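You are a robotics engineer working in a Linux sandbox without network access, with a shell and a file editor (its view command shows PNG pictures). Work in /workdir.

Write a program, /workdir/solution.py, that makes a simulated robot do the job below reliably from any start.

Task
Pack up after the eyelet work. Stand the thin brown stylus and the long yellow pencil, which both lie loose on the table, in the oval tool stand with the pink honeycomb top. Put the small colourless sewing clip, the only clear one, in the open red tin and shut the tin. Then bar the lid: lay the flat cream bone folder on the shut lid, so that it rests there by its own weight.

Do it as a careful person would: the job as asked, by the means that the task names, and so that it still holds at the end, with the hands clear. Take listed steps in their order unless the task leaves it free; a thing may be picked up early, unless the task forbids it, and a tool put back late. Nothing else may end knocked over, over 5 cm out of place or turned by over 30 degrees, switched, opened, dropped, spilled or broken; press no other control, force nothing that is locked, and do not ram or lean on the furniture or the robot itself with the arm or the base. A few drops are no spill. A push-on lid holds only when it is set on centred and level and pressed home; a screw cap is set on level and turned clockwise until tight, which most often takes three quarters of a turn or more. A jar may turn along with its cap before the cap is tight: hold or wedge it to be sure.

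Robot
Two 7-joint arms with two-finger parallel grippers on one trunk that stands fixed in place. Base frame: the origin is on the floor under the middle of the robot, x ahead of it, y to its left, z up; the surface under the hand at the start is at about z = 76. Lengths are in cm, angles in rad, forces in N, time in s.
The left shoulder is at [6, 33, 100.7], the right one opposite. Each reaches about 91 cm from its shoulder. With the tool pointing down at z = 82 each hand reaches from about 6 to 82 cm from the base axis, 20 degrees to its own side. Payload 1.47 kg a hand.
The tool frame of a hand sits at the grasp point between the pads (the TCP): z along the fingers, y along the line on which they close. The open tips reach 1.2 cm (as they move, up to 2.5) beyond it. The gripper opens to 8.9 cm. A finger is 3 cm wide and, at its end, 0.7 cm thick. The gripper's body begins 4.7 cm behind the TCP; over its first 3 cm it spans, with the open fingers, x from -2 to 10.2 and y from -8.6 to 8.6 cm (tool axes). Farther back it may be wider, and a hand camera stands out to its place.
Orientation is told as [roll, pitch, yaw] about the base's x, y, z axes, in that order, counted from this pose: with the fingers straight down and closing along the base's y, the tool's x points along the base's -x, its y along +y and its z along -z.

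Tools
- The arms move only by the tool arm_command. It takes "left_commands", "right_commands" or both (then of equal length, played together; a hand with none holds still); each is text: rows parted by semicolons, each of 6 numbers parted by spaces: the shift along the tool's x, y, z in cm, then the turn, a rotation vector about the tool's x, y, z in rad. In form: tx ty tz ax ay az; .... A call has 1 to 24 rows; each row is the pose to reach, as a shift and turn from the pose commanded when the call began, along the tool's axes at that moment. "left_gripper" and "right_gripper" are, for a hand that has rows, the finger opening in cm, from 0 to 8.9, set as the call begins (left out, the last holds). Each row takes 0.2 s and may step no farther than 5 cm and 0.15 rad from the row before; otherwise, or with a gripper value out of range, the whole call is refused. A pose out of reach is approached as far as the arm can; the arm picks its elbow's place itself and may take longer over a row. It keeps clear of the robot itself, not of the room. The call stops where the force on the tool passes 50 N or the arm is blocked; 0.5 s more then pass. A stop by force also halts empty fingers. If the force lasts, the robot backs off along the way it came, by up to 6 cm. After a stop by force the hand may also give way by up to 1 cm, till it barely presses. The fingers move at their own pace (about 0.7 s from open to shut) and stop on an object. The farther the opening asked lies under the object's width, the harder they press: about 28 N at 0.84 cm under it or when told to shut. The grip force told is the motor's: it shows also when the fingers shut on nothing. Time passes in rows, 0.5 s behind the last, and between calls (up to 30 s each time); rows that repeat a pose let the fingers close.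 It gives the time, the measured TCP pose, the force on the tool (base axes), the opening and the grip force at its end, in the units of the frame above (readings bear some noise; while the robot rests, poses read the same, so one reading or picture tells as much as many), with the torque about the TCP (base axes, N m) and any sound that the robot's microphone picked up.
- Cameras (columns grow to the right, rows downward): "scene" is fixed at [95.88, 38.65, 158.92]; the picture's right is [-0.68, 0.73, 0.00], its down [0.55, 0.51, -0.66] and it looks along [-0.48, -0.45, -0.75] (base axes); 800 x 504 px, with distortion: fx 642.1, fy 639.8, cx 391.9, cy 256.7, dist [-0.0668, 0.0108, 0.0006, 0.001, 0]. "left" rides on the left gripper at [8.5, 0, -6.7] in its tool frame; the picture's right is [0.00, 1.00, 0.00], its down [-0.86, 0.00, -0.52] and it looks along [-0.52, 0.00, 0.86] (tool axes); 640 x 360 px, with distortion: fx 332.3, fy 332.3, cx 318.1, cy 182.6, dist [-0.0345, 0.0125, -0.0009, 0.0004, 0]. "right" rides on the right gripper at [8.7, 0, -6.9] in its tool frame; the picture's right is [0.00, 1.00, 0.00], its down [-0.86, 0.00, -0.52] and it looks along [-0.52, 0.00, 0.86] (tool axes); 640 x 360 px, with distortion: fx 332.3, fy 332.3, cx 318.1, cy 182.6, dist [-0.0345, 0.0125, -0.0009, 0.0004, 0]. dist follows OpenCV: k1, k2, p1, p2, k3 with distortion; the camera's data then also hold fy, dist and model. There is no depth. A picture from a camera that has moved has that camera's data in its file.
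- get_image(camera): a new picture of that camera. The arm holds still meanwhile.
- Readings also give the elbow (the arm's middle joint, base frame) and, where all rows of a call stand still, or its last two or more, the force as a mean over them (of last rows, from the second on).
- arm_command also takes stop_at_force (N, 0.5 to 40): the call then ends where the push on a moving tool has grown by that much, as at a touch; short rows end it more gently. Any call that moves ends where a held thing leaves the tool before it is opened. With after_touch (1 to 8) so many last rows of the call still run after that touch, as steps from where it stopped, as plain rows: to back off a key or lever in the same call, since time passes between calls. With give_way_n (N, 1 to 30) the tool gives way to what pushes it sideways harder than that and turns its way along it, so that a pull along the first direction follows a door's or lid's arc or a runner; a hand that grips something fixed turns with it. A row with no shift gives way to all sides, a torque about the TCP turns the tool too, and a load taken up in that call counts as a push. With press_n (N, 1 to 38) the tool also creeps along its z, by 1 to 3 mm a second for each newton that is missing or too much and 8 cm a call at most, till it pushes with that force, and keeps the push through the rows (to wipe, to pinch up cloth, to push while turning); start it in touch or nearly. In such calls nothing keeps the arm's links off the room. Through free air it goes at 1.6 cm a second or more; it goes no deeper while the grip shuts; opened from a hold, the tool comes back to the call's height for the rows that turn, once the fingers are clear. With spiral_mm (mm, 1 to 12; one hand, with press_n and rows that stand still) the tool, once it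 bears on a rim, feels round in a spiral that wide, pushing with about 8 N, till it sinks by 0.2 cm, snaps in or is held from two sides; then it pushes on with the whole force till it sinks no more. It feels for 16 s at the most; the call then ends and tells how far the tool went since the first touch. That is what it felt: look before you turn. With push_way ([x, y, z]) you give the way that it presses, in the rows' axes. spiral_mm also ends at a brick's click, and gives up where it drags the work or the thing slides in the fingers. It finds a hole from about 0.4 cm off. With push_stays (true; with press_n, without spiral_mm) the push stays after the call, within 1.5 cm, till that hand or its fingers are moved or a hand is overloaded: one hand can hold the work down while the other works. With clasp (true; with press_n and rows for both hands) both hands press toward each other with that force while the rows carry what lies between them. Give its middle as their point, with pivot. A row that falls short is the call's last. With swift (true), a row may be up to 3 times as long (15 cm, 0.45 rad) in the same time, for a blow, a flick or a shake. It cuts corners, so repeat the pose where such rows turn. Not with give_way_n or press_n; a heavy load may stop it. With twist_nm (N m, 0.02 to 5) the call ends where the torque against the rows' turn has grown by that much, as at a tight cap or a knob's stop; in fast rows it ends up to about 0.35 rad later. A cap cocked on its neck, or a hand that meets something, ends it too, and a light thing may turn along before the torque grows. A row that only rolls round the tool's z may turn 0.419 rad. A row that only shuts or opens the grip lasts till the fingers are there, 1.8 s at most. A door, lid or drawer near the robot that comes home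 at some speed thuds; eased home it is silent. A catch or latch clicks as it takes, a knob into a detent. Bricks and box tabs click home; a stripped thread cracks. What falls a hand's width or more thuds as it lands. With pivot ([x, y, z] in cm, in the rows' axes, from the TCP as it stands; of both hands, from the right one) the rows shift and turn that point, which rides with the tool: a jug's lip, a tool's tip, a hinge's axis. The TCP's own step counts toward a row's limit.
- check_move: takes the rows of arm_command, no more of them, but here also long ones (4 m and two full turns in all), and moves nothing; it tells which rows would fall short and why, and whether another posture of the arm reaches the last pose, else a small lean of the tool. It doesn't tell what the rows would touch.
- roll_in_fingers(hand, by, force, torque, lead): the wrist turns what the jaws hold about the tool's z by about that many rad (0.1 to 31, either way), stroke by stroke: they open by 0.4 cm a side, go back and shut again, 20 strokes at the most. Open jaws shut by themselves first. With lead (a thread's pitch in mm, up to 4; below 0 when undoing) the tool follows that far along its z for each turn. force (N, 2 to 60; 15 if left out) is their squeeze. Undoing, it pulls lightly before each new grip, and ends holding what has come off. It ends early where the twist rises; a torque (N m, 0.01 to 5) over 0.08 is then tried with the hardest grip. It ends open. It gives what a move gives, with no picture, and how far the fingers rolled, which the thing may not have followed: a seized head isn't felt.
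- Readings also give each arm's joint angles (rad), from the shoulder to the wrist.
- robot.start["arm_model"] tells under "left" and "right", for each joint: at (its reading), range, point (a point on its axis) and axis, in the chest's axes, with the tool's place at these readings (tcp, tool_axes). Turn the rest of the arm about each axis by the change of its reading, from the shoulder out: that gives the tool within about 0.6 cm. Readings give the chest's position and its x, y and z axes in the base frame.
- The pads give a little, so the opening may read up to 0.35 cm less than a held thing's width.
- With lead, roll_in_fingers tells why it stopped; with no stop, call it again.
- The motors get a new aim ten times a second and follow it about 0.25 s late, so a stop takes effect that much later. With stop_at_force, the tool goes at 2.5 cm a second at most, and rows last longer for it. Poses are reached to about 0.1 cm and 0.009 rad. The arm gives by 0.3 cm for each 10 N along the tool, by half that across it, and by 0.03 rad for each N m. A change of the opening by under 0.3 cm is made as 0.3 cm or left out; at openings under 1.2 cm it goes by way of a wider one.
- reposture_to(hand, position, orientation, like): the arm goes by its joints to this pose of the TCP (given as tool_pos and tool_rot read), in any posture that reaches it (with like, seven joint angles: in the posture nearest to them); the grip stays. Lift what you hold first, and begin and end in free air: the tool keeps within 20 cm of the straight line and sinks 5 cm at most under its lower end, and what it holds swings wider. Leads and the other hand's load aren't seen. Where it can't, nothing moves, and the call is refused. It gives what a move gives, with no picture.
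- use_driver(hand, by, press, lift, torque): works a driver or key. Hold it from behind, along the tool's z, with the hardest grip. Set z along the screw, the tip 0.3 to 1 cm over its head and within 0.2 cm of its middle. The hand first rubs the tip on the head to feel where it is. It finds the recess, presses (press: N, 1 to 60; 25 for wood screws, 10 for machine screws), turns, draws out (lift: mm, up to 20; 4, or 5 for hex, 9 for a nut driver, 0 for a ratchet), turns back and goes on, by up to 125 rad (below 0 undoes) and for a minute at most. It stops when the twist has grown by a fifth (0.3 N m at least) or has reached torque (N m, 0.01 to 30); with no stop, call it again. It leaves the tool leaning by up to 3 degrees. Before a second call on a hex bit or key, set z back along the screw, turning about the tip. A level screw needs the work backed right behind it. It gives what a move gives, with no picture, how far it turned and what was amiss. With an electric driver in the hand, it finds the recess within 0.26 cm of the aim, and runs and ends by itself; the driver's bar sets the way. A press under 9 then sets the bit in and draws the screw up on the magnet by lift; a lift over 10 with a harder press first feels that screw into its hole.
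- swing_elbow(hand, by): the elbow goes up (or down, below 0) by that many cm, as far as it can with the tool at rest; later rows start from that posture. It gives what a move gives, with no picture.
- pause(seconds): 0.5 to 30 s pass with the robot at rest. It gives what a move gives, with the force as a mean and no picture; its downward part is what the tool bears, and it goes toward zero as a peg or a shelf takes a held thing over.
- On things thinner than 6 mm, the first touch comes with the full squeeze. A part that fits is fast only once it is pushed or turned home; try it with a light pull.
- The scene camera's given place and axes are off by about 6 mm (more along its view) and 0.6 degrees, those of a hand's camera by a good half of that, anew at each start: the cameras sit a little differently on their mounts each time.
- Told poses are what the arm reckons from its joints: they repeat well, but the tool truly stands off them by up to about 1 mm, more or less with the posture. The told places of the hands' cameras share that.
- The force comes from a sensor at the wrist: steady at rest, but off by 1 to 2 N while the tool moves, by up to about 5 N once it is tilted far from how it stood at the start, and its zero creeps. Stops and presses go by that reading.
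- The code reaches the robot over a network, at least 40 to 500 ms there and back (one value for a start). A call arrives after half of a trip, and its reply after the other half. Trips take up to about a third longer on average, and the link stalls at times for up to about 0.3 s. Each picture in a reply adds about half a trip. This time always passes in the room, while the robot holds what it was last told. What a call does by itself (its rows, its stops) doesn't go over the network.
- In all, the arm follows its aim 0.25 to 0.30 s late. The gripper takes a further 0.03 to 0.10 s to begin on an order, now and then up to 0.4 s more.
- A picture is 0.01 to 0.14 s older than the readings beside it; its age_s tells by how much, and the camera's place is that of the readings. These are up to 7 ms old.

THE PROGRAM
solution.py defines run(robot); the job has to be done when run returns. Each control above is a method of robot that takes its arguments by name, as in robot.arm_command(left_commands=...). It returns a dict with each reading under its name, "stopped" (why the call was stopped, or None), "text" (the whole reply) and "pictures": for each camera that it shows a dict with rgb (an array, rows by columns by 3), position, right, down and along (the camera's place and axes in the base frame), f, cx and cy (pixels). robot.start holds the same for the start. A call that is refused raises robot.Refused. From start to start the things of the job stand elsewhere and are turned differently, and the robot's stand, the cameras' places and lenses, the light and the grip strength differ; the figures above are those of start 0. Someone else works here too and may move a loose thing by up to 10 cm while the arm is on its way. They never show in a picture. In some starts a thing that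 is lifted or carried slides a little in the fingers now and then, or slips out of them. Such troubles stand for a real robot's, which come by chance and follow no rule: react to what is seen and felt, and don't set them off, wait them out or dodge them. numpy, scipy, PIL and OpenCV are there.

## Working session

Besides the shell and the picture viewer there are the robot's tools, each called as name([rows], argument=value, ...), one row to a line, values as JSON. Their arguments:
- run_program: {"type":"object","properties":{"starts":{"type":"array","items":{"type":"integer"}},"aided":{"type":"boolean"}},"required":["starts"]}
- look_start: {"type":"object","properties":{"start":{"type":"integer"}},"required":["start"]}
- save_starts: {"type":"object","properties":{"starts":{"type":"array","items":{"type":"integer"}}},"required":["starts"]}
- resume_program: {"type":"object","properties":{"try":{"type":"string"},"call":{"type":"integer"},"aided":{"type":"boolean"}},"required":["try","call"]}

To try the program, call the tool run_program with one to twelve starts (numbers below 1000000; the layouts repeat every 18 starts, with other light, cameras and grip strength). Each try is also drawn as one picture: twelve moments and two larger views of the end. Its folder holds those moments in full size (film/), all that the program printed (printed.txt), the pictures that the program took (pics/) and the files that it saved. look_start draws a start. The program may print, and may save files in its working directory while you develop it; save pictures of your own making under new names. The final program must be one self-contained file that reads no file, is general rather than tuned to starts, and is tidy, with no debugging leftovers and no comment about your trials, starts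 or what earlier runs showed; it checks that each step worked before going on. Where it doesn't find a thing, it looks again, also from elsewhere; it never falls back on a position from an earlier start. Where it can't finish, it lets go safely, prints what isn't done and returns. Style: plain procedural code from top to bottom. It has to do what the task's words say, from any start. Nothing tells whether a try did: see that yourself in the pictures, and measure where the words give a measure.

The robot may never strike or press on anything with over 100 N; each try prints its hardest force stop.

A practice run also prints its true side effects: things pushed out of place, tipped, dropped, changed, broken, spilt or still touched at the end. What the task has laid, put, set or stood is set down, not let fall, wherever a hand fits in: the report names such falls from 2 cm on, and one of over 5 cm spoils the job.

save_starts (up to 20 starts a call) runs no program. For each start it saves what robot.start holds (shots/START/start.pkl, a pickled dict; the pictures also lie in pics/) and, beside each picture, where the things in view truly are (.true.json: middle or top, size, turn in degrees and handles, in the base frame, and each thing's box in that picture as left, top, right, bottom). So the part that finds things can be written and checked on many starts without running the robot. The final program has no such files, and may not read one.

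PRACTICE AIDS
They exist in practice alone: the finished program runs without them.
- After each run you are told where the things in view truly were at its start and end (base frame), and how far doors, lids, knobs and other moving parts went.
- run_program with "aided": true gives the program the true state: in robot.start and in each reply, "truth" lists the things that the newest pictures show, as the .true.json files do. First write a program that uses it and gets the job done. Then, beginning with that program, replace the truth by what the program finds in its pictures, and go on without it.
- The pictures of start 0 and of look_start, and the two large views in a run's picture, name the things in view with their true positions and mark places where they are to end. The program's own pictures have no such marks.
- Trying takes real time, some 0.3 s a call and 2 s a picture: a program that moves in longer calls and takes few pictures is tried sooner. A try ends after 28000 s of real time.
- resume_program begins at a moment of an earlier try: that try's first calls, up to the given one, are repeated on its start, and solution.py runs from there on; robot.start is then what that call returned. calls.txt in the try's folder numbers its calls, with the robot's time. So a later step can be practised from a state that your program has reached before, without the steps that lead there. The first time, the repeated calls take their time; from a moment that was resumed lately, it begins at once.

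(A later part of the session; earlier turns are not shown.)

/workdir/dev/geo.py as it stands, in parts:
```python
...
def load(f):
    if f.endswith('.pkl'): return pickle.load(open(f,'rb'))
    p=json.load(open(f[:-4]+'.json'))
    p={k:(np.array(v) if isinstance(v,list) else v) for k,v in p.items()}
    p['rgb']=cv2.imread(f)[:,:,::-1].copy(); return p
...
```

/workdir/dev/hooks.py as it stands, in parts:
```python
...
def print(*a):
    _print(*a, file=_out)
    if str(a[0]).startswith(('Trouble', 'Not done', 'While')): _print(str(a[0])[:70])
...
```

```bash
cd /workdir; cat src/d_steps.py
```

```text
# ---------------------------------------------------------------- the stylus and the pencil
# A rod is laid so that the hand can take it at a slant, with its point ahead of the fingers.
# Half a turn of the wrist then sets it upright, with the point in the camera's view.

def laying_place(hand, name):
    """A place on roomy bare table, between the rod and the stand, at which the hand can take the rod at a slant."""
    rod, stand = job.places[name], job.places["stand"]
    spots = np.moveaxis(np.indices(job.bare.shape), 0, -1) * CELL + AREA[0]
    room = ndimage.distance_transform_edt(job.bare & (top_at(spots, 0.5, clutter=False, but=[name]) <= TABLE), CELL)
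    points, options = hand_points(2.4), []
    for spot in stand[:2] + np.stack(grid(24, 24, 2), -1).reshape(-1, 2):
        place = np.append(spot, bearing(hand, spot) - 0.93 * SIDE[hand])
        free = room[cells(on_thing(place, np.linspace(-7.5, 7.5, 11), 0, 0))].min()
        if free > 1.5:
            pose = slant_pose(hand, name, place)
            options.append((3 * strain(hand, pose) + 3 * max(lack(pose, points, 1.2, but=[name]) - 0.05, 0)
                            + 0.2 * (distance(place, stand) + distance(place, rod)) - 2 * min(free, 6.5), tuple(place)))
    if not options:
        raise Trouble(f"there is no room to lay the {name}")
    return np.array(min(options)[1])


def slant_pose(hand, name, place):
    return pinch_pose(hand, place, (RODS[name]["length"] / 2 - RODS[name]["grip"], 0, SLANT), TABLE)


def lay_rod(name, place):
    hand, grip, _ = plan(name, (0, -1.5, 1.5, -3, 3), TABLE, [place], TABLE)
    pinch(hand, name, pinch_pose(hand, job.places[name], grip, TABLE))
    pose = pinch_pose(hand, place, grip, TABLE)
    travel(hand, pose + UP * 2)
    if lower(hand, pose, 0.7, 3) > 1.5:
        raise Trouble(f"something is in the way of the {name}")
    let_go(hand, place)


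def rod_line(pose, tip, held):
    tip, held = in_base(pose, [tip, held])
    return tip, unit(tip - held)


def gauge_rod(hand, name, tip, held, turn, spot):
    """Touches the table with the upright rod and looks at it. Gives the line of sight to the end of its body and that
    end's height, both for the hand's pose at the touch."""
    pose = pose_with(np.append(spot[:2], TABLE), tip, turn)
    travel(hand, pose + UP * 2.5)
    if abs(lower(hand, pose, 2.5, 1.5)) > 2.3:
        raise Trouble(f"the {name} has shifted too far in the fingers")
    pose, pic = pose_of(hand), picture(hand)
    point, way = rod_line(pose, tip, held)
    pixel = held_rod_end(pic, name, np.append(point[:2], TABLE), way)
    if pixel is None:
        raise Trouble(f"the held {name} doesn't show as it should")
    return pose, pic, pixel


def rod_tip(name, held, pose, pic, pixel, sag=0.0):
    """The rod's point in the tool's axes, from its gauging; sag is how much lower the camera is than thought.

    Unless the picture clearly shows otherwise, the rod is held on the line on which it was taken.
    """
    rod = RODS[name]
    end = at_height(dict(pic, position=pic["position"] - [0, 0, sag]), pixel, TABLE + rod["cone"])
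    end = in_tool(pose, end + unit(pic["along"] * [1, 1, 0]) * rod["width"] / 2) * [1, 0, 1]
    on_line = held + job.load.line * (job.load.line @ (end - held))
    end = on_line if np.linalg.norm(end - on_line) < 0.3 else end
    return end + rod["cone"] * unit(end - held)


def upright(tip, held, turn, lean=0.0):
    """The hand's spin and lean with which the held rod is upright, but for this lean of its top."""
    fingers = optimize.fsolve(lambda q: rod_line(np.r_[0, 0, 0, turn[0], q], tip, held)[1][:2] + lean, turn[1:])
    return np.r_[turn[0], fingers]


def raise_rod(hand, name, tip, held, turn, spot):
    """Gauges the held rod, and tilts the hand until the rod is upright. Gives the hand's spin and lean, and the gauging."""
    for _ in range(3):
        gauging = gauge_rod(hand, name, tip, held, turn, spot)
        tip = rod_tip(name, held, *gauging)
        job.load.points = np.linspace(tip, tip + (held - tip) * RODS[name]["length"] / RODS[name]["grip"], 12)
        better = upright(tip, held, turn)
        if np.linalg.norm(better - turn) < 0.1:
            return turn, gauging
        if abs(np.linalg.norm(better[1:]) - SLANT) > 0.35:
            break
        turn = better
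    raise Trouble(f"the {name} has turned too far in the fingers")


def free_hole(turn):
    """The hole that is farthest from a rod that stands already or, for the first rod, from the hand."""
    holes = on_thing(job.places["stand"], *np.transpose(HOLES), STAND_TOP)
    apart = [sum(distance(hole, end) for ends in job.standing.values() for end in ends) or hole[:2] @ turn[1:] for hole in holes]
    return HOLES[np.argmax(apart)]


def insert_rod(hand, name, held, turn, gauging):
    """Lowers the rod through a hole to the stand's floor. False if it has to be gauged anew first.

    It arrives leaning a little into a corner of the hole, so that it has no way to fall when let go.
    """
    hole, tip, play = free_hole(turn), rod_tip(name, held, *gauging), RODS[name]["play"]
    ahead = np.append(unit(turn[1:]), 0)
    corner = max((np.append(heading(job.places["stand"][2] + k * np.pi / 4), 0) for k in (1, 3, 5, 7)), key=ahead.dot)
    travel(hand, pose_with(on_thing(job.places["stand"], *hole, STAND_TOP + 1), tip, turn))
    for nudge in (0, -0.3, 0.3, -0.6, 0.6):
        pose, pic = pose_of(hand), picture(hand)
        pixel = held_rod_end(pic, name, *rod_line(pose, tip, held))
        if pixel is None or abs(pixel[1] - gauging[2][1]) > 2.5:
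            return False
        stand, sag, fit = fit_lattice(pic, job.places["stand"])
        if fit < 0.65:
            raise Trouble("the stand isn't where it was")
        stand = fit_lattice(dict(pic, position=pic["position"] - [0, 0, sag]), stand)[0]
        tip = rod_tip(name, held, *gauging, 0.6 * sag)
        leaning = upright(tip, held, turn, 0.55 * play * corner[:2] / (STAND_TOP - STAND_FLOOR))
        above = pose_with(on_thing(stand, *hole, STAND_TOP + 0.6) + nudge * ahead, tip, leaning)
        seat = pose_with(on_thing(stand, *hole, STAND_FLOOR) + nudge * ahead + 0.45 * play * corner, tip, leaning)
        move(hand, above, step=1.0)
        move(hand, seat + (seat - above) / 3, guard=2.5, step=0.25)
        if pose_of(hand)[2] - seat[2] < 0.9:
            job.standing[name] = on_thing(stand, *hole, np.array([STAND_TOP, STAND_FLOOR + RODS[name]["length"]]))
            return True
        move(hand, above + UP * 0.4, step=1.0)
    raise Trouble(f"the {name} didn't go into the stand")


def stand_rod(name):
    others = [place[1] for thing, place in job.places.items() if thing == "open tin"]
    hand = "left" if others and "stand" in job.places and others[0] < job.places["stand"][1] else "right"
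    find("stand", hand)
    rod, _ = find(name, hand)
    job.standing.pop(name, None)
    spot = laying_place(hand, name)
    if distance(rod, spot) > 3 or abs(wrap(rod[2] - spot[2])) > 0.2:
        lay_rod(name, spot)
        rod, _ = find(name, hand)
        if distance(rod, spot) > 4 or abs(wrap(rod[2] - spot[2])) > 0.25:
            raise Trouble(f"the {name} isn't where it was laid")
    pinch(hand, name, slant_pose(hand, name, rod))

    length, width, grip = (RODS[name][key] for key in ("length", "width", "grip"))
    tip, held = in_tool(job.load.pose, on_thing(rod, [length / 2, length / 2 - grip], 0, TABLE + width / 2)) * [1, 0, 1]
    job.load.line, turn = unit(tip - held), job.load.pose[3:] + [np.pi * SIDE[hand], 0, 0]
    for _ in range(4):
        turn, gauging = raise_rod(hand, name, tip, held, turn, rod)
        tip = rod_tip(name, held, *gauging)
        if insert_rod(hand, name, held, turn, gauging):
            let_go(hand)
            move(hand, pose_of(hand) + np.r_[-6 * unit(turn[1:]), 2, 0, 0, 0], step=1.5)
            return
    raise Trouble(f"the {name} keeps shifting in the fingers")


def rod_stands(name):
    if "stand" not in job.places:
        return False
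    stand, pics = job.places["stand"], []
    hand = job.busy or nearer_hand(stand)
    for pose in side_views(hand, np.append(stand[:2], STAND_TOP + 4), stand[2] + np.radians([60, 120, 240, 300])):
        travel(hand, raised(pose, hand_points(OPEN), 2.5), OPEN)
        pics.append(picture(hand))
        exact, _, fit = fit_lattice(pics[-1], stand)
        stand = exact if fit > 0.55 else stand
        if len(pics) > 1:
            ends, score = standing_rod(pics, name, stand)
            if score > 0.45:
                job.standing[name] = ends
                job.places.pop(name, None)
                return True
    return False


# ---------------------------------------------------------------- the clip

def spot_in(tin, spot):
    return np.append(on_thing(tin, spot[0], spot[1], 0)[:2], tin[2] + spot[2])


def follow(hand, name, turn):
    """Carries the load up to the tin, and gives the tin's place as the hand sees it past its fingers."""
    last = job.places[name]
    pose = pose_with(np.append(last[:2], TIN_RIM), CAMERA + 19 * PAST_FINGERS, turn)
    travel(hand, raised(pose, np.vstack([hand_points(2), job.load.points]), 1.5))
    pic = picture(hand)
    place, fit = fit_rim(pic, last) if name == "open tin" else (None, 0)
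    if fit < 0.27:
        place = recognise(pic, name, last, 11)
    if place is None:
        raise Trouble("the tin isn't where it was")
    note_place(name, place)
    return place


def room_at_tin(points):
    """How near these points come to the open tin, to the space over it and to the back of its lid."""
    (a, b), height = in_thing(job.places["open tin"], points), points[:, 2] - TIN_RIM
    c, s = heading(LID_OPEN)
    behind = np.maximum(a - HINGE, 0) * s + np.maximum(height, 0) * c
    return np.max([np.abs(b) - 3.3, -HINGE - a, height - 7 * ramp(a, 1.5, HINGE), behind - 0.2], 0).min()


def draw_out_clip():
    """Where there is no room to take the clip from above, the fingers slide in at a slant and draw it out."""
    clip, options = job.places["clip"], []
    for hand, turn, tilt, short in product(SIDE, np.arange(0, 2 * np.pi, np.pi / 12), (0.6, 0.8, 1.0), (0, 0.8)):
        opening = np.abs(heading(turn)) @ [1.0, 2.7] + GAP
        pose, points = pinch_pose(hand, clip, (-short * np.cos(turn), turn, tilt), TABLE), hand_points(opening)
        back = np.r_[-7 * heading(pose[3]), 0, 0, 0, 0]
        room = min(room_at_tin(in_base(pose + share * back, points)) for share in (0, 0.25, 0.5))
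        if room > 0.3 and max(lack(pose, points, 0.8, clutter=False, but=["clip", "open tin"]),
                              lack(pose + back, points, 0.8, clutter=False, but=["clip"])) < 0.1:
            cost = (2 * (strain(hand, pose) + strain(hand, pose + back)) + lack(pose + back, points, 1, but=["clip"])
                    + 8 * (not job.bare[cells(clip + back[:3])]) + abs(np.sin(2 * turn)) + tilt + short - 2 * min(room, 1.8))
            options.append((cost, hand, opening, pose, back))
    if not options:
        raise Trouble("there is no room to get at the clip")
    _, hand, opening, pose, back = min(options, key=lambda option: option[0])
    travel(hand, pose + back + UP * 2, opening)
    pose[2] += lower(hand, pose + back, 0.7, 2) + 0.15
    move(hand, pose + back, pose, guard=3, step=0.5)
    set_opening(hand, 0)
    move(hand, pose + back, step=0.5)
    set_opening(hand, opening)
    job.places["clip"] = clip + back[:3]


def put_clip():
    tin, pic = find("open tin")
    spot, astray = free_spot(pic, tin), "clip" in job.set_down and clip_at_tin(pic, tin)
    floor, drop = TIN_RIM - 0.2 if astray else TABLE, TIN_RIM + 0.1
    for _ in range(3):
        job.places["clip"] = spot_in(tin, astray[0]) if astray else find("clip", job.busy)[0]
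        hand, grip, target = plan("clip", [0], floor, [spot_in(tin, spot + [0, 0, turn]) for turn in (0, np.pi)], drop)
        pose = pinch_pose(hand, job.places["clip"], grip, floor)
        if astray or lack(pose, hand_points(1 + GAP), 0.6, clutter=False, but=["clip"]) < 0.1:
            break
        draw_out_clip()
    else:
        raise Trouble("there is no room to take the clip")
    spot[2] = target[2] - tin[2]
    pinch(hand, "clip", pose)
    tin = follow(hand, "open tin", pinch_pose(hand, target, grip, drop)[3:])
    pose = pinch_pose(hand, spot_in(tin, spot), grip, drop)
    travel(hand, pose + UP * 2)
    if lower(hand, pose, 0, 2) > 0.5:
        raise Trouble("something is in the way over the tin")
    let_go(hand, gap=0.6)


def clip_in_tin():
    if "clip" not in job.set_down:
        return False
    tin, pic = find("open tin", job.busy)
    seen = clip_at_tin(pic, tin)
    if seen:
        job.places.pop("clip", None)
    return bool(seen and seen[1])


# ---------------------------------------------------------------- the lid

def lid_pose(hand, tin, angle, tilt, back=0.0):
    """The pose in which the shut fingers bear on the lid's back at this angle."""
    along = HINGE - 6.0 * np.cos(angle) + 0.7 * np.sin(angle) + 0.75 * min(1, angle / 0.8) + back
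    height = TIN_RIM + 0.1 + 6.0 * np.sin(angle) + 0.7 * np.cos(angle)
    turn = np.pi / 2 * np.sign(wrap(bearing(hand, tin) - tin[2]))
    return pinch_pose(hand, tin, (along, turn, tilt), height)


def shut_tin():
    name = "shut tin" if "shut tin" in job.places else "open tin"
    before = job.places[name]
    tin, _ = find(name)
    tin[2] += np.pi * (name == "shut tin" and abs(wrap(tin[2] - before[2])) > np.pi / 2)
    hand = nearer_hand(tin)
    tilt = min((0, 0.15, 0.3, 0.45), key=lambda t: strain(hand, lid_pose(hand, tin, 0, t)))
    if name == "open tin":
        travel(hand, lid_pose(hand, tin, LID_OPEN, tilt, 2) + UP * 4, 0)
        arc = [lid_pose(hand, tin, angle, tilt) for angle in np.linspace(LID_OPEN, 0.2, 12)]
        if move(hand, lid_pose(hand, tin, LID_OPEN, tilt, 2), *arc, guard=6, step=0.5):
            raise Trouble("the lid met something")
        job.places["shut tin"] = job.places.pop("open tin")
    else:
        travel(hand, lid_pose(hand, tin, 0.4, tilt), 0)
    home = lid_pose(hand, tin, 0, tilt) - UP * 0.65
    move(hand, home - UP * 0.8, guard=12, step=0.2)
    job.lid_home = "click" in job.now["text"] or abs(pose_of(hand)[2] - home[2]) < 0.12


def tin_is_shut():
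    name = "shut tin" if "shut tin" in job.places else "open tin"
    last = job.places[name]
    pic = look(nearer_hand(last), last, LOOKS[name][5])
    for name in ("open tin", "shut tin"):
        place = recognise(pic, name, last, 11)
        if place is not None:
            place[2] += np.pi * (name == "shut tin" and abs(wrap(place[2] - last[2])) > np.pi / 2)
            job.places.pop("open tin", None), job.places.pop("shut tin", None)
            note_place(name, place)
            return name == "shut tin" and job.lid_home
    return False


# ---------------------------------------------------------------- the folder

def litter(pic, points):
    """How much these points of the table look lighter than the table, as paper does."""
    return ramp(sample(pic["light"], project(pic, points * [1, 1, 0] + [0, 0, TABLE + 0.3])), 0.3, 0.5)


def litter_under(pic, pose):
    """The share of the fingertips' outer parts, and of a margin round them, that would come down on litter."""
    x, y = grid(1.9, 0.4, 0.1)
    y = y + (BOXES["folder"][0][2] + GAP) / 2 + 0.8
    points = in_base(pose, [np.stack([x, side * y, np.full_like(x, FINGER_END)], -1) for side in (-1, 1)])
    return np.mean(litter(pic, points) * ramp(points[..., 2] - points[..., 2].min(), 1.0, 0.3))


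def way_out(pic, folder):
    """The way along its length (1 or -1) that takes the folder off papers under one end; 0 for no need or no room."""
    a, b = grid(0.5, 1.0, 0.1)
    behind, ahead = (litter(pic, on_thing(folder, end + a, b, 0)).mean() for end in (-8.3, 8.3))
    way = round(behind - ahead)
    return way * (top_at(on_thing(folder, way * np.arange(12), 0, 0), 2, clutter=False, but=["folder"]).max() <= TABLE)


def lay_folder():
    tin = job.places["shut tin"]
    folder, pic = find("folder")
    way = way_out(pic, folder)
    alongs = way * np.array([3.5, 4]) if way else np.arange(-4, 4.1, 0.5)
    targets = [np.append(tin[:2], tin[2] + turn) for turn in np.arange(0, 2 * np.pi, np.pi / 4)]
    floor = TIN_TOP if tin_edge(*in_thing(tin, folder)) < 0 else TABLE + 0.2
    hand, grip, target = plan("folder", alongs, floor, targets, TIN_TOP, lambda pose: 25 * litter_under(pic, pose))
    pinch(hand, "folder", pinch_pose(hand, folder, grip, floor), 4 * way * heading(folder[2]))
    target[:2] = follow(hand, "shut tin", pinch_pose(hand, target, grip, TIN_TOP)[3:])[:2]
    pose = pinch_pose(hand, target, grip, TIN_TOP)
    travel(hand, pose + UP * 2)
    if lower(hand, pose, 0.6, 3) > 1.5:
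        raise Trouble("something is in the way over the lid")
    let_go(hand, target)


def folder_on_lid():
    last = job.places["shut tin"]
    pic = look(job.busy or nearer_hand(last), last, 26)
    tin = recognise(pic, "shut tin", last, 11)
    if tin is None:
        tin, pic = find("shut tin")
    note_place("shut tin", tin)
    folder = recognise(pic, "folder", tin, 4, TIN_TOP + 0.4)
    return job.set_down.get("folder") and folder is not None and distance(folder, tin) < 1.5


# ---------------------------------------------------------------- the job

def begin(robot):
    job.robot, job.now = robot, dict(robot.start)
    job.places, job.standing, job.set_down = {}, {}, {}
    job.load, job.busy, job.lid_home = None, None, False
    job.shots, job.failed = {hand: [] for hand in SIDE}, {hand: [] for hand in SIDE}
    job.offset, job.table_colour = {}, {}
    job.bare = np.zeros(np.round((AREA[1] - AREA[0]) / CELL).astype(int), bool)
    for hand in SIDE:
        raw = robot.start["pictures"][hand]
        job.table_colour[hand] = np.median(log_colours(raw["rgb"]).reshape(-1, 3), 0)
        take_in(hand, raw)


def tried(action, *names):
    """What the action gives; after a trouble, whatever is held is set down and None is given."""
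    try:
        return action(*names)
    except Trouble as trouble:
        print(f"Trouble: {trouble}")
        put_back()


def carry_out(action, check, *names):
    """Repeats the action until the check shows that it worked."""
    for _ in range(TRIES):
        tried(action, *names)
        if tried(check, *names):
            return True
    return False


def run(robot):
    begin(robot)
    tried(park, "right")
    tried(survey)
    steps = [("stand the stylus in the stand", stand_rod, rod_stands, "stylus"),
             ("stand the pencil in the stand", stand_rod, rod_stands, "pencil"),
             ("put the clip in the tin", put_clip, clip_in_tin),
             ("shut the tin", shut_tin, tin_is_shut),
             ("lay the folder on the lid", lay_folder, folder_on_lid)]
    while steps and carry_out(*steps[0][1:]):
        print(f"Done: {steps.pop(0)[0]}")
    if job.busy:
        tried(park, job.busy)
    for step in steps:
        print(f"Not done: {step[0]}")
```

```bash
cd /workdir; cat dev/hooks.py; cat dev/build.sh; ls runs/037_start173; tail -40 runs/037_start173/log.txt | cut -c1-260; tail -25 runs/037_start173/calls.txt | cut -c1-220
```

```text
# ======== development hooks
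import pickle as _pk, time as _tm, sys as _sys
_out = open('log.txt', 'w', buffering=1)
_print = print
def print(*a):
    _print(*a, file=_out)
    if str(a[0]).startswith(('Trouble', 'Not done', 'While')): _print(str(a[0])[:70])
np.set_printoptions(precision=2, suppress=True, linewidth=200)
_N = {'pic': 0, 't0': _tm.time()}
_TN = {'stylus': 'embossing stylus', 'pencil': 'pencil', 'clip': 'sewing clip', 'folder': 'bone folder', 'stand': 'tool stand', 'open tin': 'eyelet tin', 'shut tin': 'eyelet tin'}
_T = {}
def _truth(r):
    ts = [t for t in (r.get('truth') or [])]
    for t in ts:
        if t['name'] == 'sewing clip':
            old = _T.get('sewing clip')
            same = [u for u in ts if u['name'] == 'sewing clip']
            if old is None:
                if t['centre'][0] > 63.5: continue
            elif t is not min(same, key=lambda u: np.linalg.norm(np.subtract(u['centre'], old['centre']))) or (t['centre'][0] > 63.5 and np.linalg.norm(np.subtract(t['centre'], old['centre'])) > 14): continue
        old = _T.get(t['name'])
        if old and t['name'] in _TN.values() and np.linalg.norm(np.subtract(t['centre'], old['centre'])) > 0.6 and not (job.load and _TN[job.load.name] == t['name']):
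            print('  MOVED', t['name'], old['centre'], old.get('yaw'), '->', t['centre'], t.get('yaw'), t.get('tilt'))
        _T[t['name']] = t
def _tt(name):
    t = _T.get(_TN.get(name, name))
    return t and (t['centre'], t.get('yaw'), t.get('tilt'))
def _who():
    f = _sys._getframe(2); o = []
    while f and f.f_code.co_name not in ('run', 'tried'):
        if not f.f_code.co_name.startswith(('<', '_', 'w')): o.append(f.f_code.co_name)
        f = f.f_back
    return '/'.join(o[::-1])
_command = command
def command(hand, rows, opening=None, guard=None):
    try:
        return _command(hand, rows, opening, guard)
    finally:
        r = job.now; _truth(r)
        extra = [l for l in r.get('text', '').split('\n') if l.startswith('heard') or 'out of reach' in l or 'short' in l]
        print('  %6.1f' % r['t'], _who(), hand[0], len(rows), pose_of(hand), 'w', r[hand + '_width'], 'F', r[hand + '_wrist_force'], (r.get('stopped') or '')[:14], extra or '', _tt(job.load.name) if job.load and _T else '')
def picture(hand):
    r = job.robot.get_image(camera=hand); _truth(r)
    raw = r['pictures'][hand]; pic = take_in(hand, raw)
    _N['pic'] += 1; pose = pose_of(hand); name = 'p%02d_%s' % (_N['pic'], _who().replace('/', '-'))
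    _pk.dump(dict(raw=dict(raw, rgb=cv2.imencode('.png', raw['rgb'])[1]), hand=hand, pose=pose, opening=job.now[hand + '_width'], offset=job.offset[hand], colour=job.table_colour[hand], truth=r.get('truth'), places=dict(job.places), standing=dict(job.standing), bare=job.bare.copy(), load=job.load and dict(vars(job.load))), open(name + '.pkl', 'wb'))
    print('  PIC', name, 'offset', job.offset[hand], 'real %.0f' % (_tm.time() - _N['t0']))
    return pic
def _log(fn, show):
    def w(*a, **k):
        r = fn(*a, **k); print('    ', fn.__name__, show(a, r)); return r
    return w
match = _log(match, lambda a, r: (a[1], r[0], round(float(r[1]), 2)))
recognise = _log(recognise, lambda a, r: (a[1], r, _tt(a[1])))
fit_lattice = _log(fit_lattice, lambda a, r: (r[0], round(float(r[1]), 2), round(float(r[2]), 2)))
fit_rim = _log(fit_rim, lambda a, r: (r[0], round(float(r[1]), 2)))
held_rod_end = _log(held_rod_end, lambda a, r: (r, _tt(a[1])))
rod_tip = _log(rod_tip, lambda a, r: (r, in_base(a[2], r)))
standing_rod = _log(standing_rod, lambda a, r: (a[1], r, _tt(a[1])))
plan = _log(plan, lambda a, r: r)
laying_place = _log(laying_place, lambda a, r: r)
free_spot = _log(free_spot, lambda a, r: r)
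clip_at_tin = _log(clip_at_tin, lambda a, r: (r, _tt('clip')))
lower = _log(lower, lambda a, r: round(float(r), 2))
#!/bin/sh
cd /workdir
cat src/a_head.py src/b_vision.py src/c_motion.py src/d_steps.py > final.py
if [ "$1" = final ]; then cp final.py solution.py; else cat final.py dev/hooks.py > solution.py; fi
python -c "import ast;ast.parse(open('solution.py').read())" && wc -l final.py
calls.txt
film
film.png
log.txt
p01_survey-look.pkl
p02_survey-look.pkl
p03_survey-look.pkl
p04_stand_rod-find-look.pkl
p05_stand_rod-find-look.pkl
p06_stand_rod-find-look.pkl
p07_stand_rod-raise_rod-gauge_rod.pkl
p08_stand_rod-insert_rod.pkl
p09_rod_stands.pkl
p10_rod_stands.pkl
p11_stand_rod-find-look.pkl
p12_stand_rod-find-look.pkl
p13_stand_rod-find-look.pkl
p14_stand_rod-raise_rod-gauge_rod.pkl
p15_stand_rod-insert_rod.pkl
p16_rod_stands.pkl
p17_rod_stands.pkl
p18_put_clip-find-look.pkl
p19_put_clip-find-look.pkl
p20_put_clip-follow.pkl
p21_clip_in_tin-find-look.pkl
p22_shut_tin-find-look.pkl
p23_tin_is_shut-look.pkl
p24_lay_folder-find-look.pkl
p25_lay_folder-follow.pkl
p26_folder_on_lid-look.pkl
pics
printed.txt
solution.py
     recognise ('open tin', None, ([50.0, 9.9, 76.5], -90.0, 0))
     match ('shut tin', array([49.94,  9.86,  1.57]), 0.88)
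     recognise ('shut tin', array([49.94,  9.86,  1.57]), ([50.0, 9.9, 76.5], -90.0, 0))
Done: shut the tin
   283.6 lay_folder/find/look/travel/park/travel/move l 10 [34.82 37.93 99.98  0.01  0.   -0.  ] w 8.87 F [0.7, 0.2, 0.1]   
   286.7 lay_folder/find/look/travel/move r 12 [ 67.94 -17.57  98.27   0.25   0.63   0.15] w 8.87 F [0.4, -0.4, 0.3]   
   289.8 lay_folder/find/look/travel/move r 3 [ 68.   -17.59  92.15   0.24   0.63   0.16] w 8.87 F [0.5, 0.1, 0.0]   
  PIC p24_lay_folder-find-look offset [-0.22  0.16  0.08] real 464
     match ('folder', array([ 73.5 , -16.15,   3.24]), 0.83)
     recognise ('folder', array([ 73.5 , -16.15,   3.24]), ([73.6, -16.1, 76.5], -174.0, 0))
     plan ('right', (np.float64(4.0), 3.141592653589793, 0.45), array([49.94,  9.86,  3.93]))
   292.2 lay_folder/pinch/travel/move r 1 [ 67.95 -17.53  93.84   0.24   0.63   0.16] w 8.87 F [0.3, 0.6, -0.2]   
   293.7 lay_folder/pinch/travel/move r 4 [ 69.39 -16.69  93.89   0.1    0.45   0.05] w 3.17 F [0.8, -0.1, 0.0]   
   298.9 lay_folder/pinch/travel/move r 4 [ 69.34 -16.48  83.1    0.1    0.45   0.05] w 3.17 F [0.3, 0.0, 0.0]   
   300.8 lay_folder/pinch/lower/move r 1 [ 69.33 -16.61  80.15   0.1    0.45   0.05] w 3.17 F [0.5, 0.1, 0.2]   
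   302.7 lay_folder/pinch/lower/move r 7 [ 69.34 -16.58  79.08   0.1    0.45   0.05] w 3.17 F [0.2, -0.3, 0.5] stopped in row  
     lower -0.04
   306.2 lay_folder/pinch/move r 8 [ 65.39 -16.97  80.57   0.1    0.45   0.05] w 1.84 F [0.7, 0.1, -0.2]   ([69.7, -16.5, 77.9], -174.0, 0)
   308.2 lay_folder/follow/travel/move r 6 [ 65.38 -16.91  89.52   0.1    0.45   0.05] w 1.84 F [0.1, -0.1, -0.3]   ([69.6, -16.4, 86.9], -174.0, 0)
   311.6 lay_folder/follow/travel/move r 14 [45.4   5.3  89.49  0.78  0.31  0.32] w 1.84 F [0.5, 0.1, -0.4]   ([48.4, 8.3, 86.8], -135.0, 0)
   313.8 lay_folder/follow/travel/move r 2 [45.29  5.21 86.1   0.79  0.32  0.32] w 1.84 F [0.5, -0.1, -0.2]   ([48.3, 8.3, 83.5], -135.0, 0)
  PIC p25_lay_folder-follow offset [-0.22  0.16  0.08] real 525
     match ('shut tin', array([50.02,  9.84,  1.57]), 0.6)
     recognise ('shut tin', array([50.02,  9.84,  1.57]), ([50.0, 9.9, 76.5], -90.0, 0))
   316.4 lay_folder/travel/move r 2 [47.11  6.79 82.16  0.79  0.32  0.32] w 1.84 F [0.7, 0.4, -0.2]   ([50.1, 9.9, 79.5], -135.0, 0)
   317.5 lay_folder/lower/move r 1 [46.97  7.03 81.05  0.78  0.32  0.31] w 1.84 F [0.5, 0.2, 0.1]   ([50.0, 10.1, 78.4], -135.0, 0)
   319.5 lay_folder/lower/move r 7 [47.17  6.9  80.13  0.78  0.32  0.32] w 1.84 F [0.3, -0.2, 1.3] stopped in row  ([50.2, 10.0, 77.5], -135.0, 0)
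     lower 0.06
   320.7 lay_folder/let_go/set_opening r 1 [47.13  6.89 80.08  0.78  0.32  0.32] w 3.08 F [0.3, 0.1, 0.4]   
   322.6 folder_on_lid/look/travel/move r 6 [47.07  6.75 96.28  0.79  0.32  0.32] w 3.08 F [0.7, 0.2, -0.1]   
   324.2 folder_on_lid/look/travel/move r 2 [47.35  7.35 96.21  0.77  0.39  0.38] w 8.87 F [0.3, 0.4, -0.1]   
   326.7 folder_on_lid/look/travel/move r 2 [47.38  7.25 91.71  0.77  0.39  0.37] w 8.87 F [0.6, 0.2, 0.3]   
  PIC p26_folder_on_lid-look offset [-0.22  0.16  0.08] real 539
     match ('shut tin', array([50.  ,  9.85,  1.58]), 0.69)
     recognise ('shut tin', array([50.  ,  9.85,  1.58]), ([50.0, 9.9, 76.5], -90.0, 0))
     match ('folder', array([50.12,  9.91,  3.93]), 0.91)
     recognise ('folder', array([50.12,  9.91,  3.93]), ([50.2, 10.0, 77.6], -135.0, 1))
Done: lay the folder on the lid
   329.0 park/travel/move r 3 [47.35  7.16 98.31  0.77  0.39  0.37] w 8.87 F [0.3, -0.3, -0.1]   
   333.3 park/travel/move r 14 [ 35.21 -37.98  99.88   0.    -0.     0.  ] w 8.87 F [0.5, 0.2, 0.2]   
134 279.4 s get_image
135 283.6 s arm_command
136 286.7 s arm_command
137 289.8 s arm_command
138 290.0 s get_image
139 292.2 s arm_command
140 293.7 s arm_command
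141 298.9 s arm_command
142 300.8 s arm_command
143 302.7 s arm_command
144 306.2 s arm_command
145 308.2 s arm_command
146 311.6 s arm_command
147 313.8 s arm_command
148 314.0 s get_image
149 316.4 s arm_command
150 317.5 s arm_command
151 319.5 s arm_command
152 320.7 s arm_command
153 322.6 s arm_command
154 324.2 s arm_command
155 326.7 s arm_command
156 326.8 s get_image
157 329.0 s arm_command
158 333.3 s arm_command
```

```bash
cd /workdir; tail -30 runs/037_start157/log.txt | cut -c1-260; grep -n "eyelet tin" runs/037_start157/log.txt | cut -c1-200 | tail -20
```

```text
   340.5 lay_folder/pinch/travel/move r 2 [ 76.3  -26.76  95.67   0.08   0.77   0.07] w 8.88 F [-0.6, 1.5, 0.2]   
   342.1 lay_folder/pinch/travel/move r 4 [ 79.22 -26.47  95.58   0.11   0.44   0.05] w 3.12 F [-0.2, 1.1, 0.2]   
   347.8 lay_folder/pinch/travel/move r 5 [ 79.47 -26.64  83.18   0.11   0.45   0.05] w 3.12 F [-0.2, 1.3, 0.3]   
   349.8 lay_folder/pinch/lower/move r 2 [ 79.38 -26.54  80.14   0.1    0.45   0.04] w 3.12 F [0.2, 1.1, 0.4]   
   351.9 lay_folder/pinch/lower/move r 7 [ 79.36 -26.53  79.07   0.1    0.45   0.04] w 3.12 F [0.4, 0.9, 1.1] stopped in row  
     lower -0.05
   354.7 lay_folder/pinch/move r 8 [ 75.3  -26.99  80.54   0.11   0.45   0.05] w 1.85 F [-0.3, 1.3, -0.2]   ([79.6, -26.6, 77.9], -175.0, 0)
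   356.8 lay_folder/follow/travel/move r 6 [ 75.3  -26.98  89.14   0.11   0.45   0.05] w 1.85 F [-0.2, 1.2, 0.1]   ([79.6, -26.6, 86.5], -175.0, 0)
   360.9 lay_folder/follow/travel/move r 16 [53.65 -0.17 89.23  0.01  0.45  0.  ] w 1.85 F [-0.1, 1.0, 0.3]   ([57.9, -0.2, 86.6], 180.0, 0)
   362.9 lay_folder/follow/travel/move r 2 [53.56 -0.06 85.96  0.01  0.45  0.  ] w 1.85 F [-0.1, 1.1, 0.2]   ([57.8, -0.1, 83.3], 180.0, 0)
  PIC p29_lay_folder-follow offset [-0.16 -0.38 -0.38] real 543
     match ('shut tin', array([59.93, -0.14,  1.57]), 0.68)
     recognise ('shut tin', array([59.93, -0.14,  1.57]), ([60.0, -0.2, 76.5], -90.0, 0))
   364.8 lay_folder/travel/move r 2 [55.78 -0.15 82.13  0.01  0.45  0.  ] w 1.85 F [-0.2, 1.0, 0.2]   ([60.1, -0.1, 79.5], 180.0, 0)
   366.0 lay_folder/lower/move r 1 [55.78 -0.26 81.03  0.01  0.45  0.  ] w 1.85 F [-0.3, 0.9, 0.1]   ([60.0, -0.3, 78.4], 180.0, 0)
  MOVED eyelet tin [60.0, -0.2, 76.5] -90.0 -> [61.2, -0.4, 76.5] -92.0 0
   368.0 lay_folder/lower/move r 7 [55.75 -0.15 80.32  0.01  0.45  0.  ] w 0.6 F [-0.3, 1.2, 1.2] stopped in row  ([59.8, 0.1, 79.3], -179.0, 71)
     lower 0.25
  MOVED bone folder [59.8, 0.1, 79.3] -179.0 -> [59.9, -0.2, 77.6] 180.0 1
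   369.1 lay_folder/let_go/set_opening r 1 [55.74 -0.18 80.29  0.01  0.45  0.  ] w 1.89 F [-0.3, 1.1, 0.2]   
   370.8 folder_on_lid/look/travel/move r 4 [55.68 -0.24 90.49  0.01  0.45  0.  ] w 1.89 F [-0.3, 1.0, 0.3]   
   373.3 folder_on_lid/look/travel/move r 8 [56.53 -2.26 91.66  0.55  0.48  0.3 ] w 8.88 F [-0.8, 1.1, -0.5]   
  PIC p30_folder_on_lid-look offset [-0.16 -0.38 -0.38] real 556
     match ('shut tin', array([61.04, -0.49,  1.54]), 0.74)
     recognise ('shut tin', array([61.04, -0.49,  1.54]), ([61.2, -0.4, 76.5], -92.0, 0))
     match ('folder', array([59.6 , -0.21,  3.14]), 0.96)
     recognise ('folder', array([59.6 , -0.21,  3.14]), ([59.9, -0.2, 77.6], 180.0, 1))
Done: lay the folder on the lid
   375.3 park/travel/move r 1 [56.5  -2.32 93.4   0.55  0.48  0.3 ] w 8.88 F [-0.9, 0.7, -0.9]   
   378.7 park/travel/move r 13 [ 34.89 -37.93 100.16   0.     0.     0.  ] w 8.88 F [-0.1, 0.2, 0.2]   
286:  MOVED eyelet tin [60.0, -0.2, 76.5] -90.0 -> [61.2, -0.4, 76.5] -92.0 0
```

View /workdir/runs/037_start173/film.png

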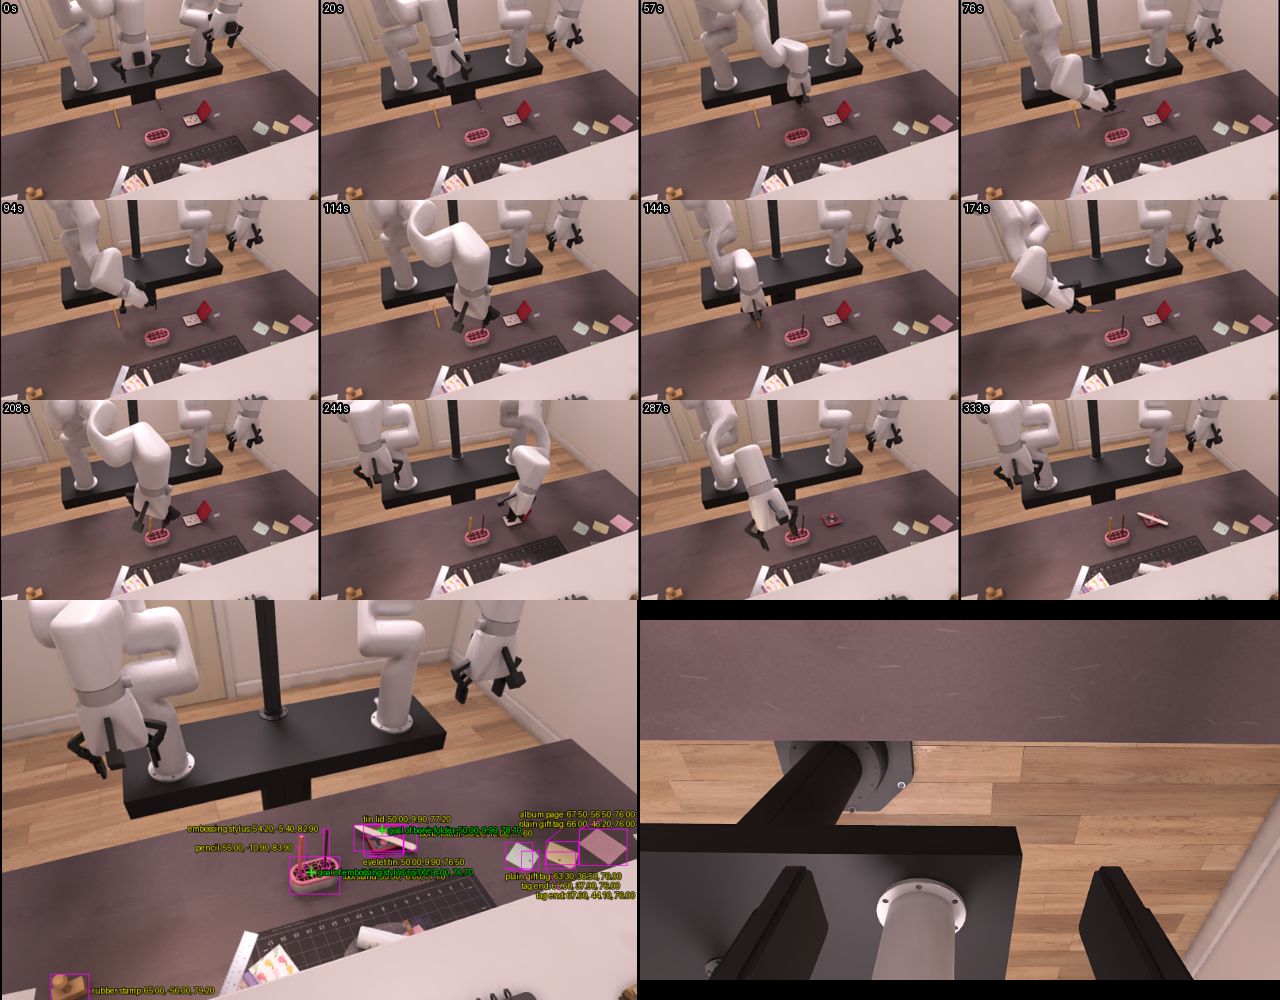

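```bash
cd /workdir; cat dev/lib.py | head -60; ls runs/037_start173/film runs/037_start173/pics | head -60; cat runs/037_start173/printed.txt
```

```text
import sys; sys.path.insert(0,'dev')
from geo import load, rect
import json,pickle,time,glob
exec(''.join(open('src/'+f).read() for f in('a_head.py','b_vision.py','c_motion.py','d_steps.py')))
np.set_printoptions(precision=2,suppress=True,linewidth=170)
R0=np.diag([-1.,1,-1])
def shot(p,h,last=None):
    l=last or p['last']; return p,np.array(l[h+'_tool_pos']),Rotation.from_euler('xyz',l[h+'_tool_rot']).as_matrix()@R0,l[h+'_width']
def old(n,h,run='005_start0'):
    st=pickle.load(open('shots/0/start.pkl','rb'))
    p,tcp,ax,w=shot(load(f'runs/{run}/{n}.pkl'),h); job.now=p['last']
    return prepare(p,np.median(log_colours(st['pictures'][h]['rgb']).reshape(-1,3),0),{'right':np.array([0.5,-0.118,-0.59]),'left':np.array([0.716,-0.088,-0.92])}[h],tcp,ax,w)
def new(f):
    d=pickle.load(open(f,'rb')); raw=dict(d['raw'],rgb=cv2.imdecode(d['raw']['rgb'],1))
    pic=prepare(raw,d['colour'],d['offset'],d['pose'][:3],hand_axes(d['pose']),d['opening']); pic['d']=d
    pic['T']={t['name']:t for t in d['truth'] or []}
    return pic
runs/037_start173/film:
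00_0s.png
01_20s.png
02_57s.png
03_76s.png
04_94s.png
05_114s.png
06_144s.png
07_174s.png
08_208s.png
09_244s.png
10_287s.png
11_333s.png

runs/037_start173/pics:
000_left.json
000_left.png
000_right.json
000_right.png
000_scene.json
000_scene.png
007_left.json
007_left.png
011_right.json
011_right.png
013_right.json
013_right.png
016_right.json
016_right.png
018_right.json
018_right.png
034_right.json
034_right.png
049_right.json
049_right.png
054_right.json
054_right.png
063_right.json
063_right.png
065_right.json
065_right.png
070_right.json
070_right.png
075_right.json
075_right.png
091_right.json
091_right.png
105_right.json
105_right.png
109_right.json
109_right.png
118_right.json
118_right.png
122_right.json
122_right.png
125_left.json
125_left.png
129_left.json
129_left.png
140_left.json
```

```bash
cd /workdir; cat > dev/t40.py <<'E'
import pickle,glob,sys,json,numpy as np
for r in sorted(glob.glob('runs/03[67]_start*')):
    out=[]
    for f in sorted(glob.glob(r+'/p*.pkl')):
        d=pickle.load(open(f,'rb'))
        for t in d['truth'] or []:
            if t['name']=='card pear':
                v=(t['centre'],t.get('yaw'),t.get('tilt'))
                if not out or out[-1][1]!=v: out.append((f.split('/')[-1][:14],v))
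    print(r,out)
E
python dev/t40.py; ls runs/037_start173/pics | tail -14; python - <<'E'
import cv2,numpy as np
a=[cv2.imread('/workdir/runs/037_start173/film/%s.png'%n) for n in ('00_0s','10_287s','11_333s')]
print(a[0].shape)
h,w=a[0].shape[:2]
cv2.imwrite('/tmp/v.png',np.hstack([cv2.resize(x[int(h*.72):,int(w*.3):int(w*.6)],None,fx=3,fy=3,interpolation=cv2.INTER_CUBIC) for x in (a[0],a[2])]))
E
```

```text
runs/036_start139 []
runs/036_start140 []
runs/036_start141 []
runs/036_start143 []
runs/036_start145 []
runs/036_start146 []
runs/036_start147 []
runs/036_start148 []
runs/036_start149 []
runs/036_start151 []
runs/036_start152 []
runs/036_start154 []
runs/037_start157 []
runs/037_start159 []
runs/037_start162 []
runs/037_start163 []
runs/037_start167 []
runs/037_start168 []
runs/037_start171 []
runs/037_start172 []
runs/037_start173 []
runs/037_start174 []
runs/037_start176 []
runs/037_start178 []
140_left.json
140_left.png
150_left.json
150_left.png
152_left.json
152_left.png
163_left.json
163_left.png
168_right.json
168_right.png
179_right.json
179_right.png
188_right.json
188_right.png
(400, 640, 3)
```

View /tmp/v.png

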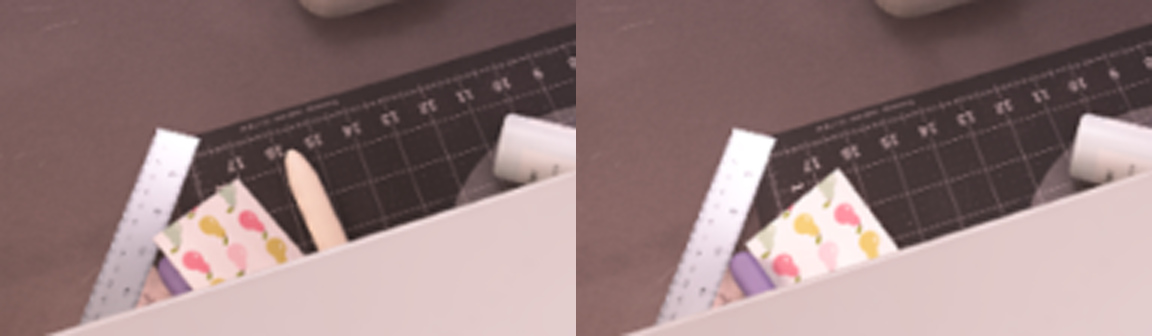

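```bash
cd /workdir; python - <<'E'
import json,glob,pickle
names={}
for f in glob.glob('shots/*/pics/*.true.json')[:]:
    d=json.load(open(f))
    for t in (d if isinstance(d,list) else d.get('things',[])):
        names.setdefault(t['name'],t)
print(list(names))
for f in sorted(glob.glob('runs/037_start173/p2[456]*.pkl')):
    d=pickle.load(open(f,'rb'))
    print(f,[(t['name'],t['centre'],t.get('yaw'),t.get('tilt')) for t in d['truth']])
E
python - <<'E'
import cv2,numpy as np
a=[cv2.imread('/workdir/runs/037_start173/pics/%s_right.png'%n) for n in ('168','188')]
cv2.imwrite('/tmp/v.png',np.hstack(a))
E
```

```text
['pencil', 'tool stand', 'embossing stylus', 'sewing clip', 'eyelet tin', 'tin lid', 'bone folder', 'eyelet', 'clip jaw', 'pear card', 'glue bottle', 'plain gift tag', 'tag end', 'offcut card', 'ruler']
runs/037_start173/p24_lay_folder-find-look.pkl [('pencil', [55.0, -10.9, 83.9], 165.0, 4), ('tool stand', [55.0, -8.0, 77.7], -90.0, 0), ('embossing stylus', [54.2, -5.4, 82.9], 167.0, 6), ('sewing clip', [52.4, 8.2, 76.7], -84.0, 14), ('eyelet tin', [50.0, 9.9, 76.5], -90.0, 0), ('tin lid', [50.0, 9.9, 77.2], None, None), ('bone folder', [73.6, -16.1, 76.5], -174.0, 0), ('pear card', [72.5, -21.8, 77.6], 23.0, 22), ('offcut card', [72.9, -27.1, 76.0], 19.0, 0), ('punch pliers', [81.3, -24.7, 77.5], 22.0, 2), ('luggage tag', [82.5, -22.7, 76.3], 178.0, 2), ('offcut card', [82.7, -12.2, 76.4], 154.0, 0), ('offcut card', [82.9, -12.5, 76.4], 153.0, 0), ('luggage tag', [83.6, -23.4, 76.4], 159.0, 2), ('offcut card', [84.6, -15.6, 76.5], -172.0, 1), ('pliers handle', [81.6, -29.1, 77.4], None, None)]
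runs/037_start173/p25_lay_folder-follow.pkl [('pencil', [55.0, -10.9, 83.9], 165.0, 4), ('tool stand', [55.0, -8.0, 77.7], -90.0, 0), ('embossing stylus', [54.2, -5.4, 82.9], 167.0, 6), ('sewing clip', [52.4, 8.2, 76.7], -84.0, 14), ('eyelet tin', [50.0, 9.9, 76.5], -90.0, 0), ('tin lid', [50.0, 9.9, 77.2], None, None), ('bone folder', [48.3, 8.3, 83.5], -135.0, 0), ('clip jaw', [52.4, 8.1, 77.0], None, None), ('clip jaw', [71.9, 5.2, 76.8], None, None), ('glue bottle', [75.1, 1.4, 78.2], 146.0, 89), ('booklet cover', [76.4, 4.2, 76.4], None, None), ('cutting mat', [80.0, 0.0, 76.1], -90.0, 0), ('plain gift tag', [63.3, 36.5, 76.0], 121.0, 0), ('pear card', [72.2, -20.9, 76.4], 17.0, 3), ('tag end', [65.6, 37.9, 76.0], None, None), ('plain gift tag', [66.0, 46.2, 76.0], 38.0, 0)]
runs/037_start173/p26_folder_on_lid-look.pkl [('pencil', [55.0, -10.9, 83.9], 165.0, 4), ('tool stand', [55.0, -8.0, 77.7], -90.0, 0), ('embossing stylus', [54.2, -5.4, 82.9], 167.0, 6), ('sewing clip', [52.4, 8.3, 76.7], -83.0, 13), ('eyelet tin', [50.0, 9.9, 76.5], -90.0, 0), ('tin lid', [50.0, 9.9, 77.2], None, None), ('bone folder', [50.2, 10.0, 77.6], -135.0, 1), ('clip jaw', [52.4, 8.1, 77.0], None, None), ('clip jaw', [71.9, 5.2, 76.8], None, None), ('sewing clip', [71.7, 5.2, 76.5], 4.0, 2), ('glue bottle', [75.1, 1.4, 78.2], 146.0, 89), ('booklet cover', [76.4, 4.2, 76.4], None, None), ('booklet', [76.4, 4.3, 76.3], -78.0, 1), ('plain gift tag', [63.3, 36.5, 76.0], 121.0, 0), ('cutting mat', [80.0, 0.0, 76.1], -90.0, 0), ('tag end', [65.6, 37.9, 76.0], None, None)]
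```

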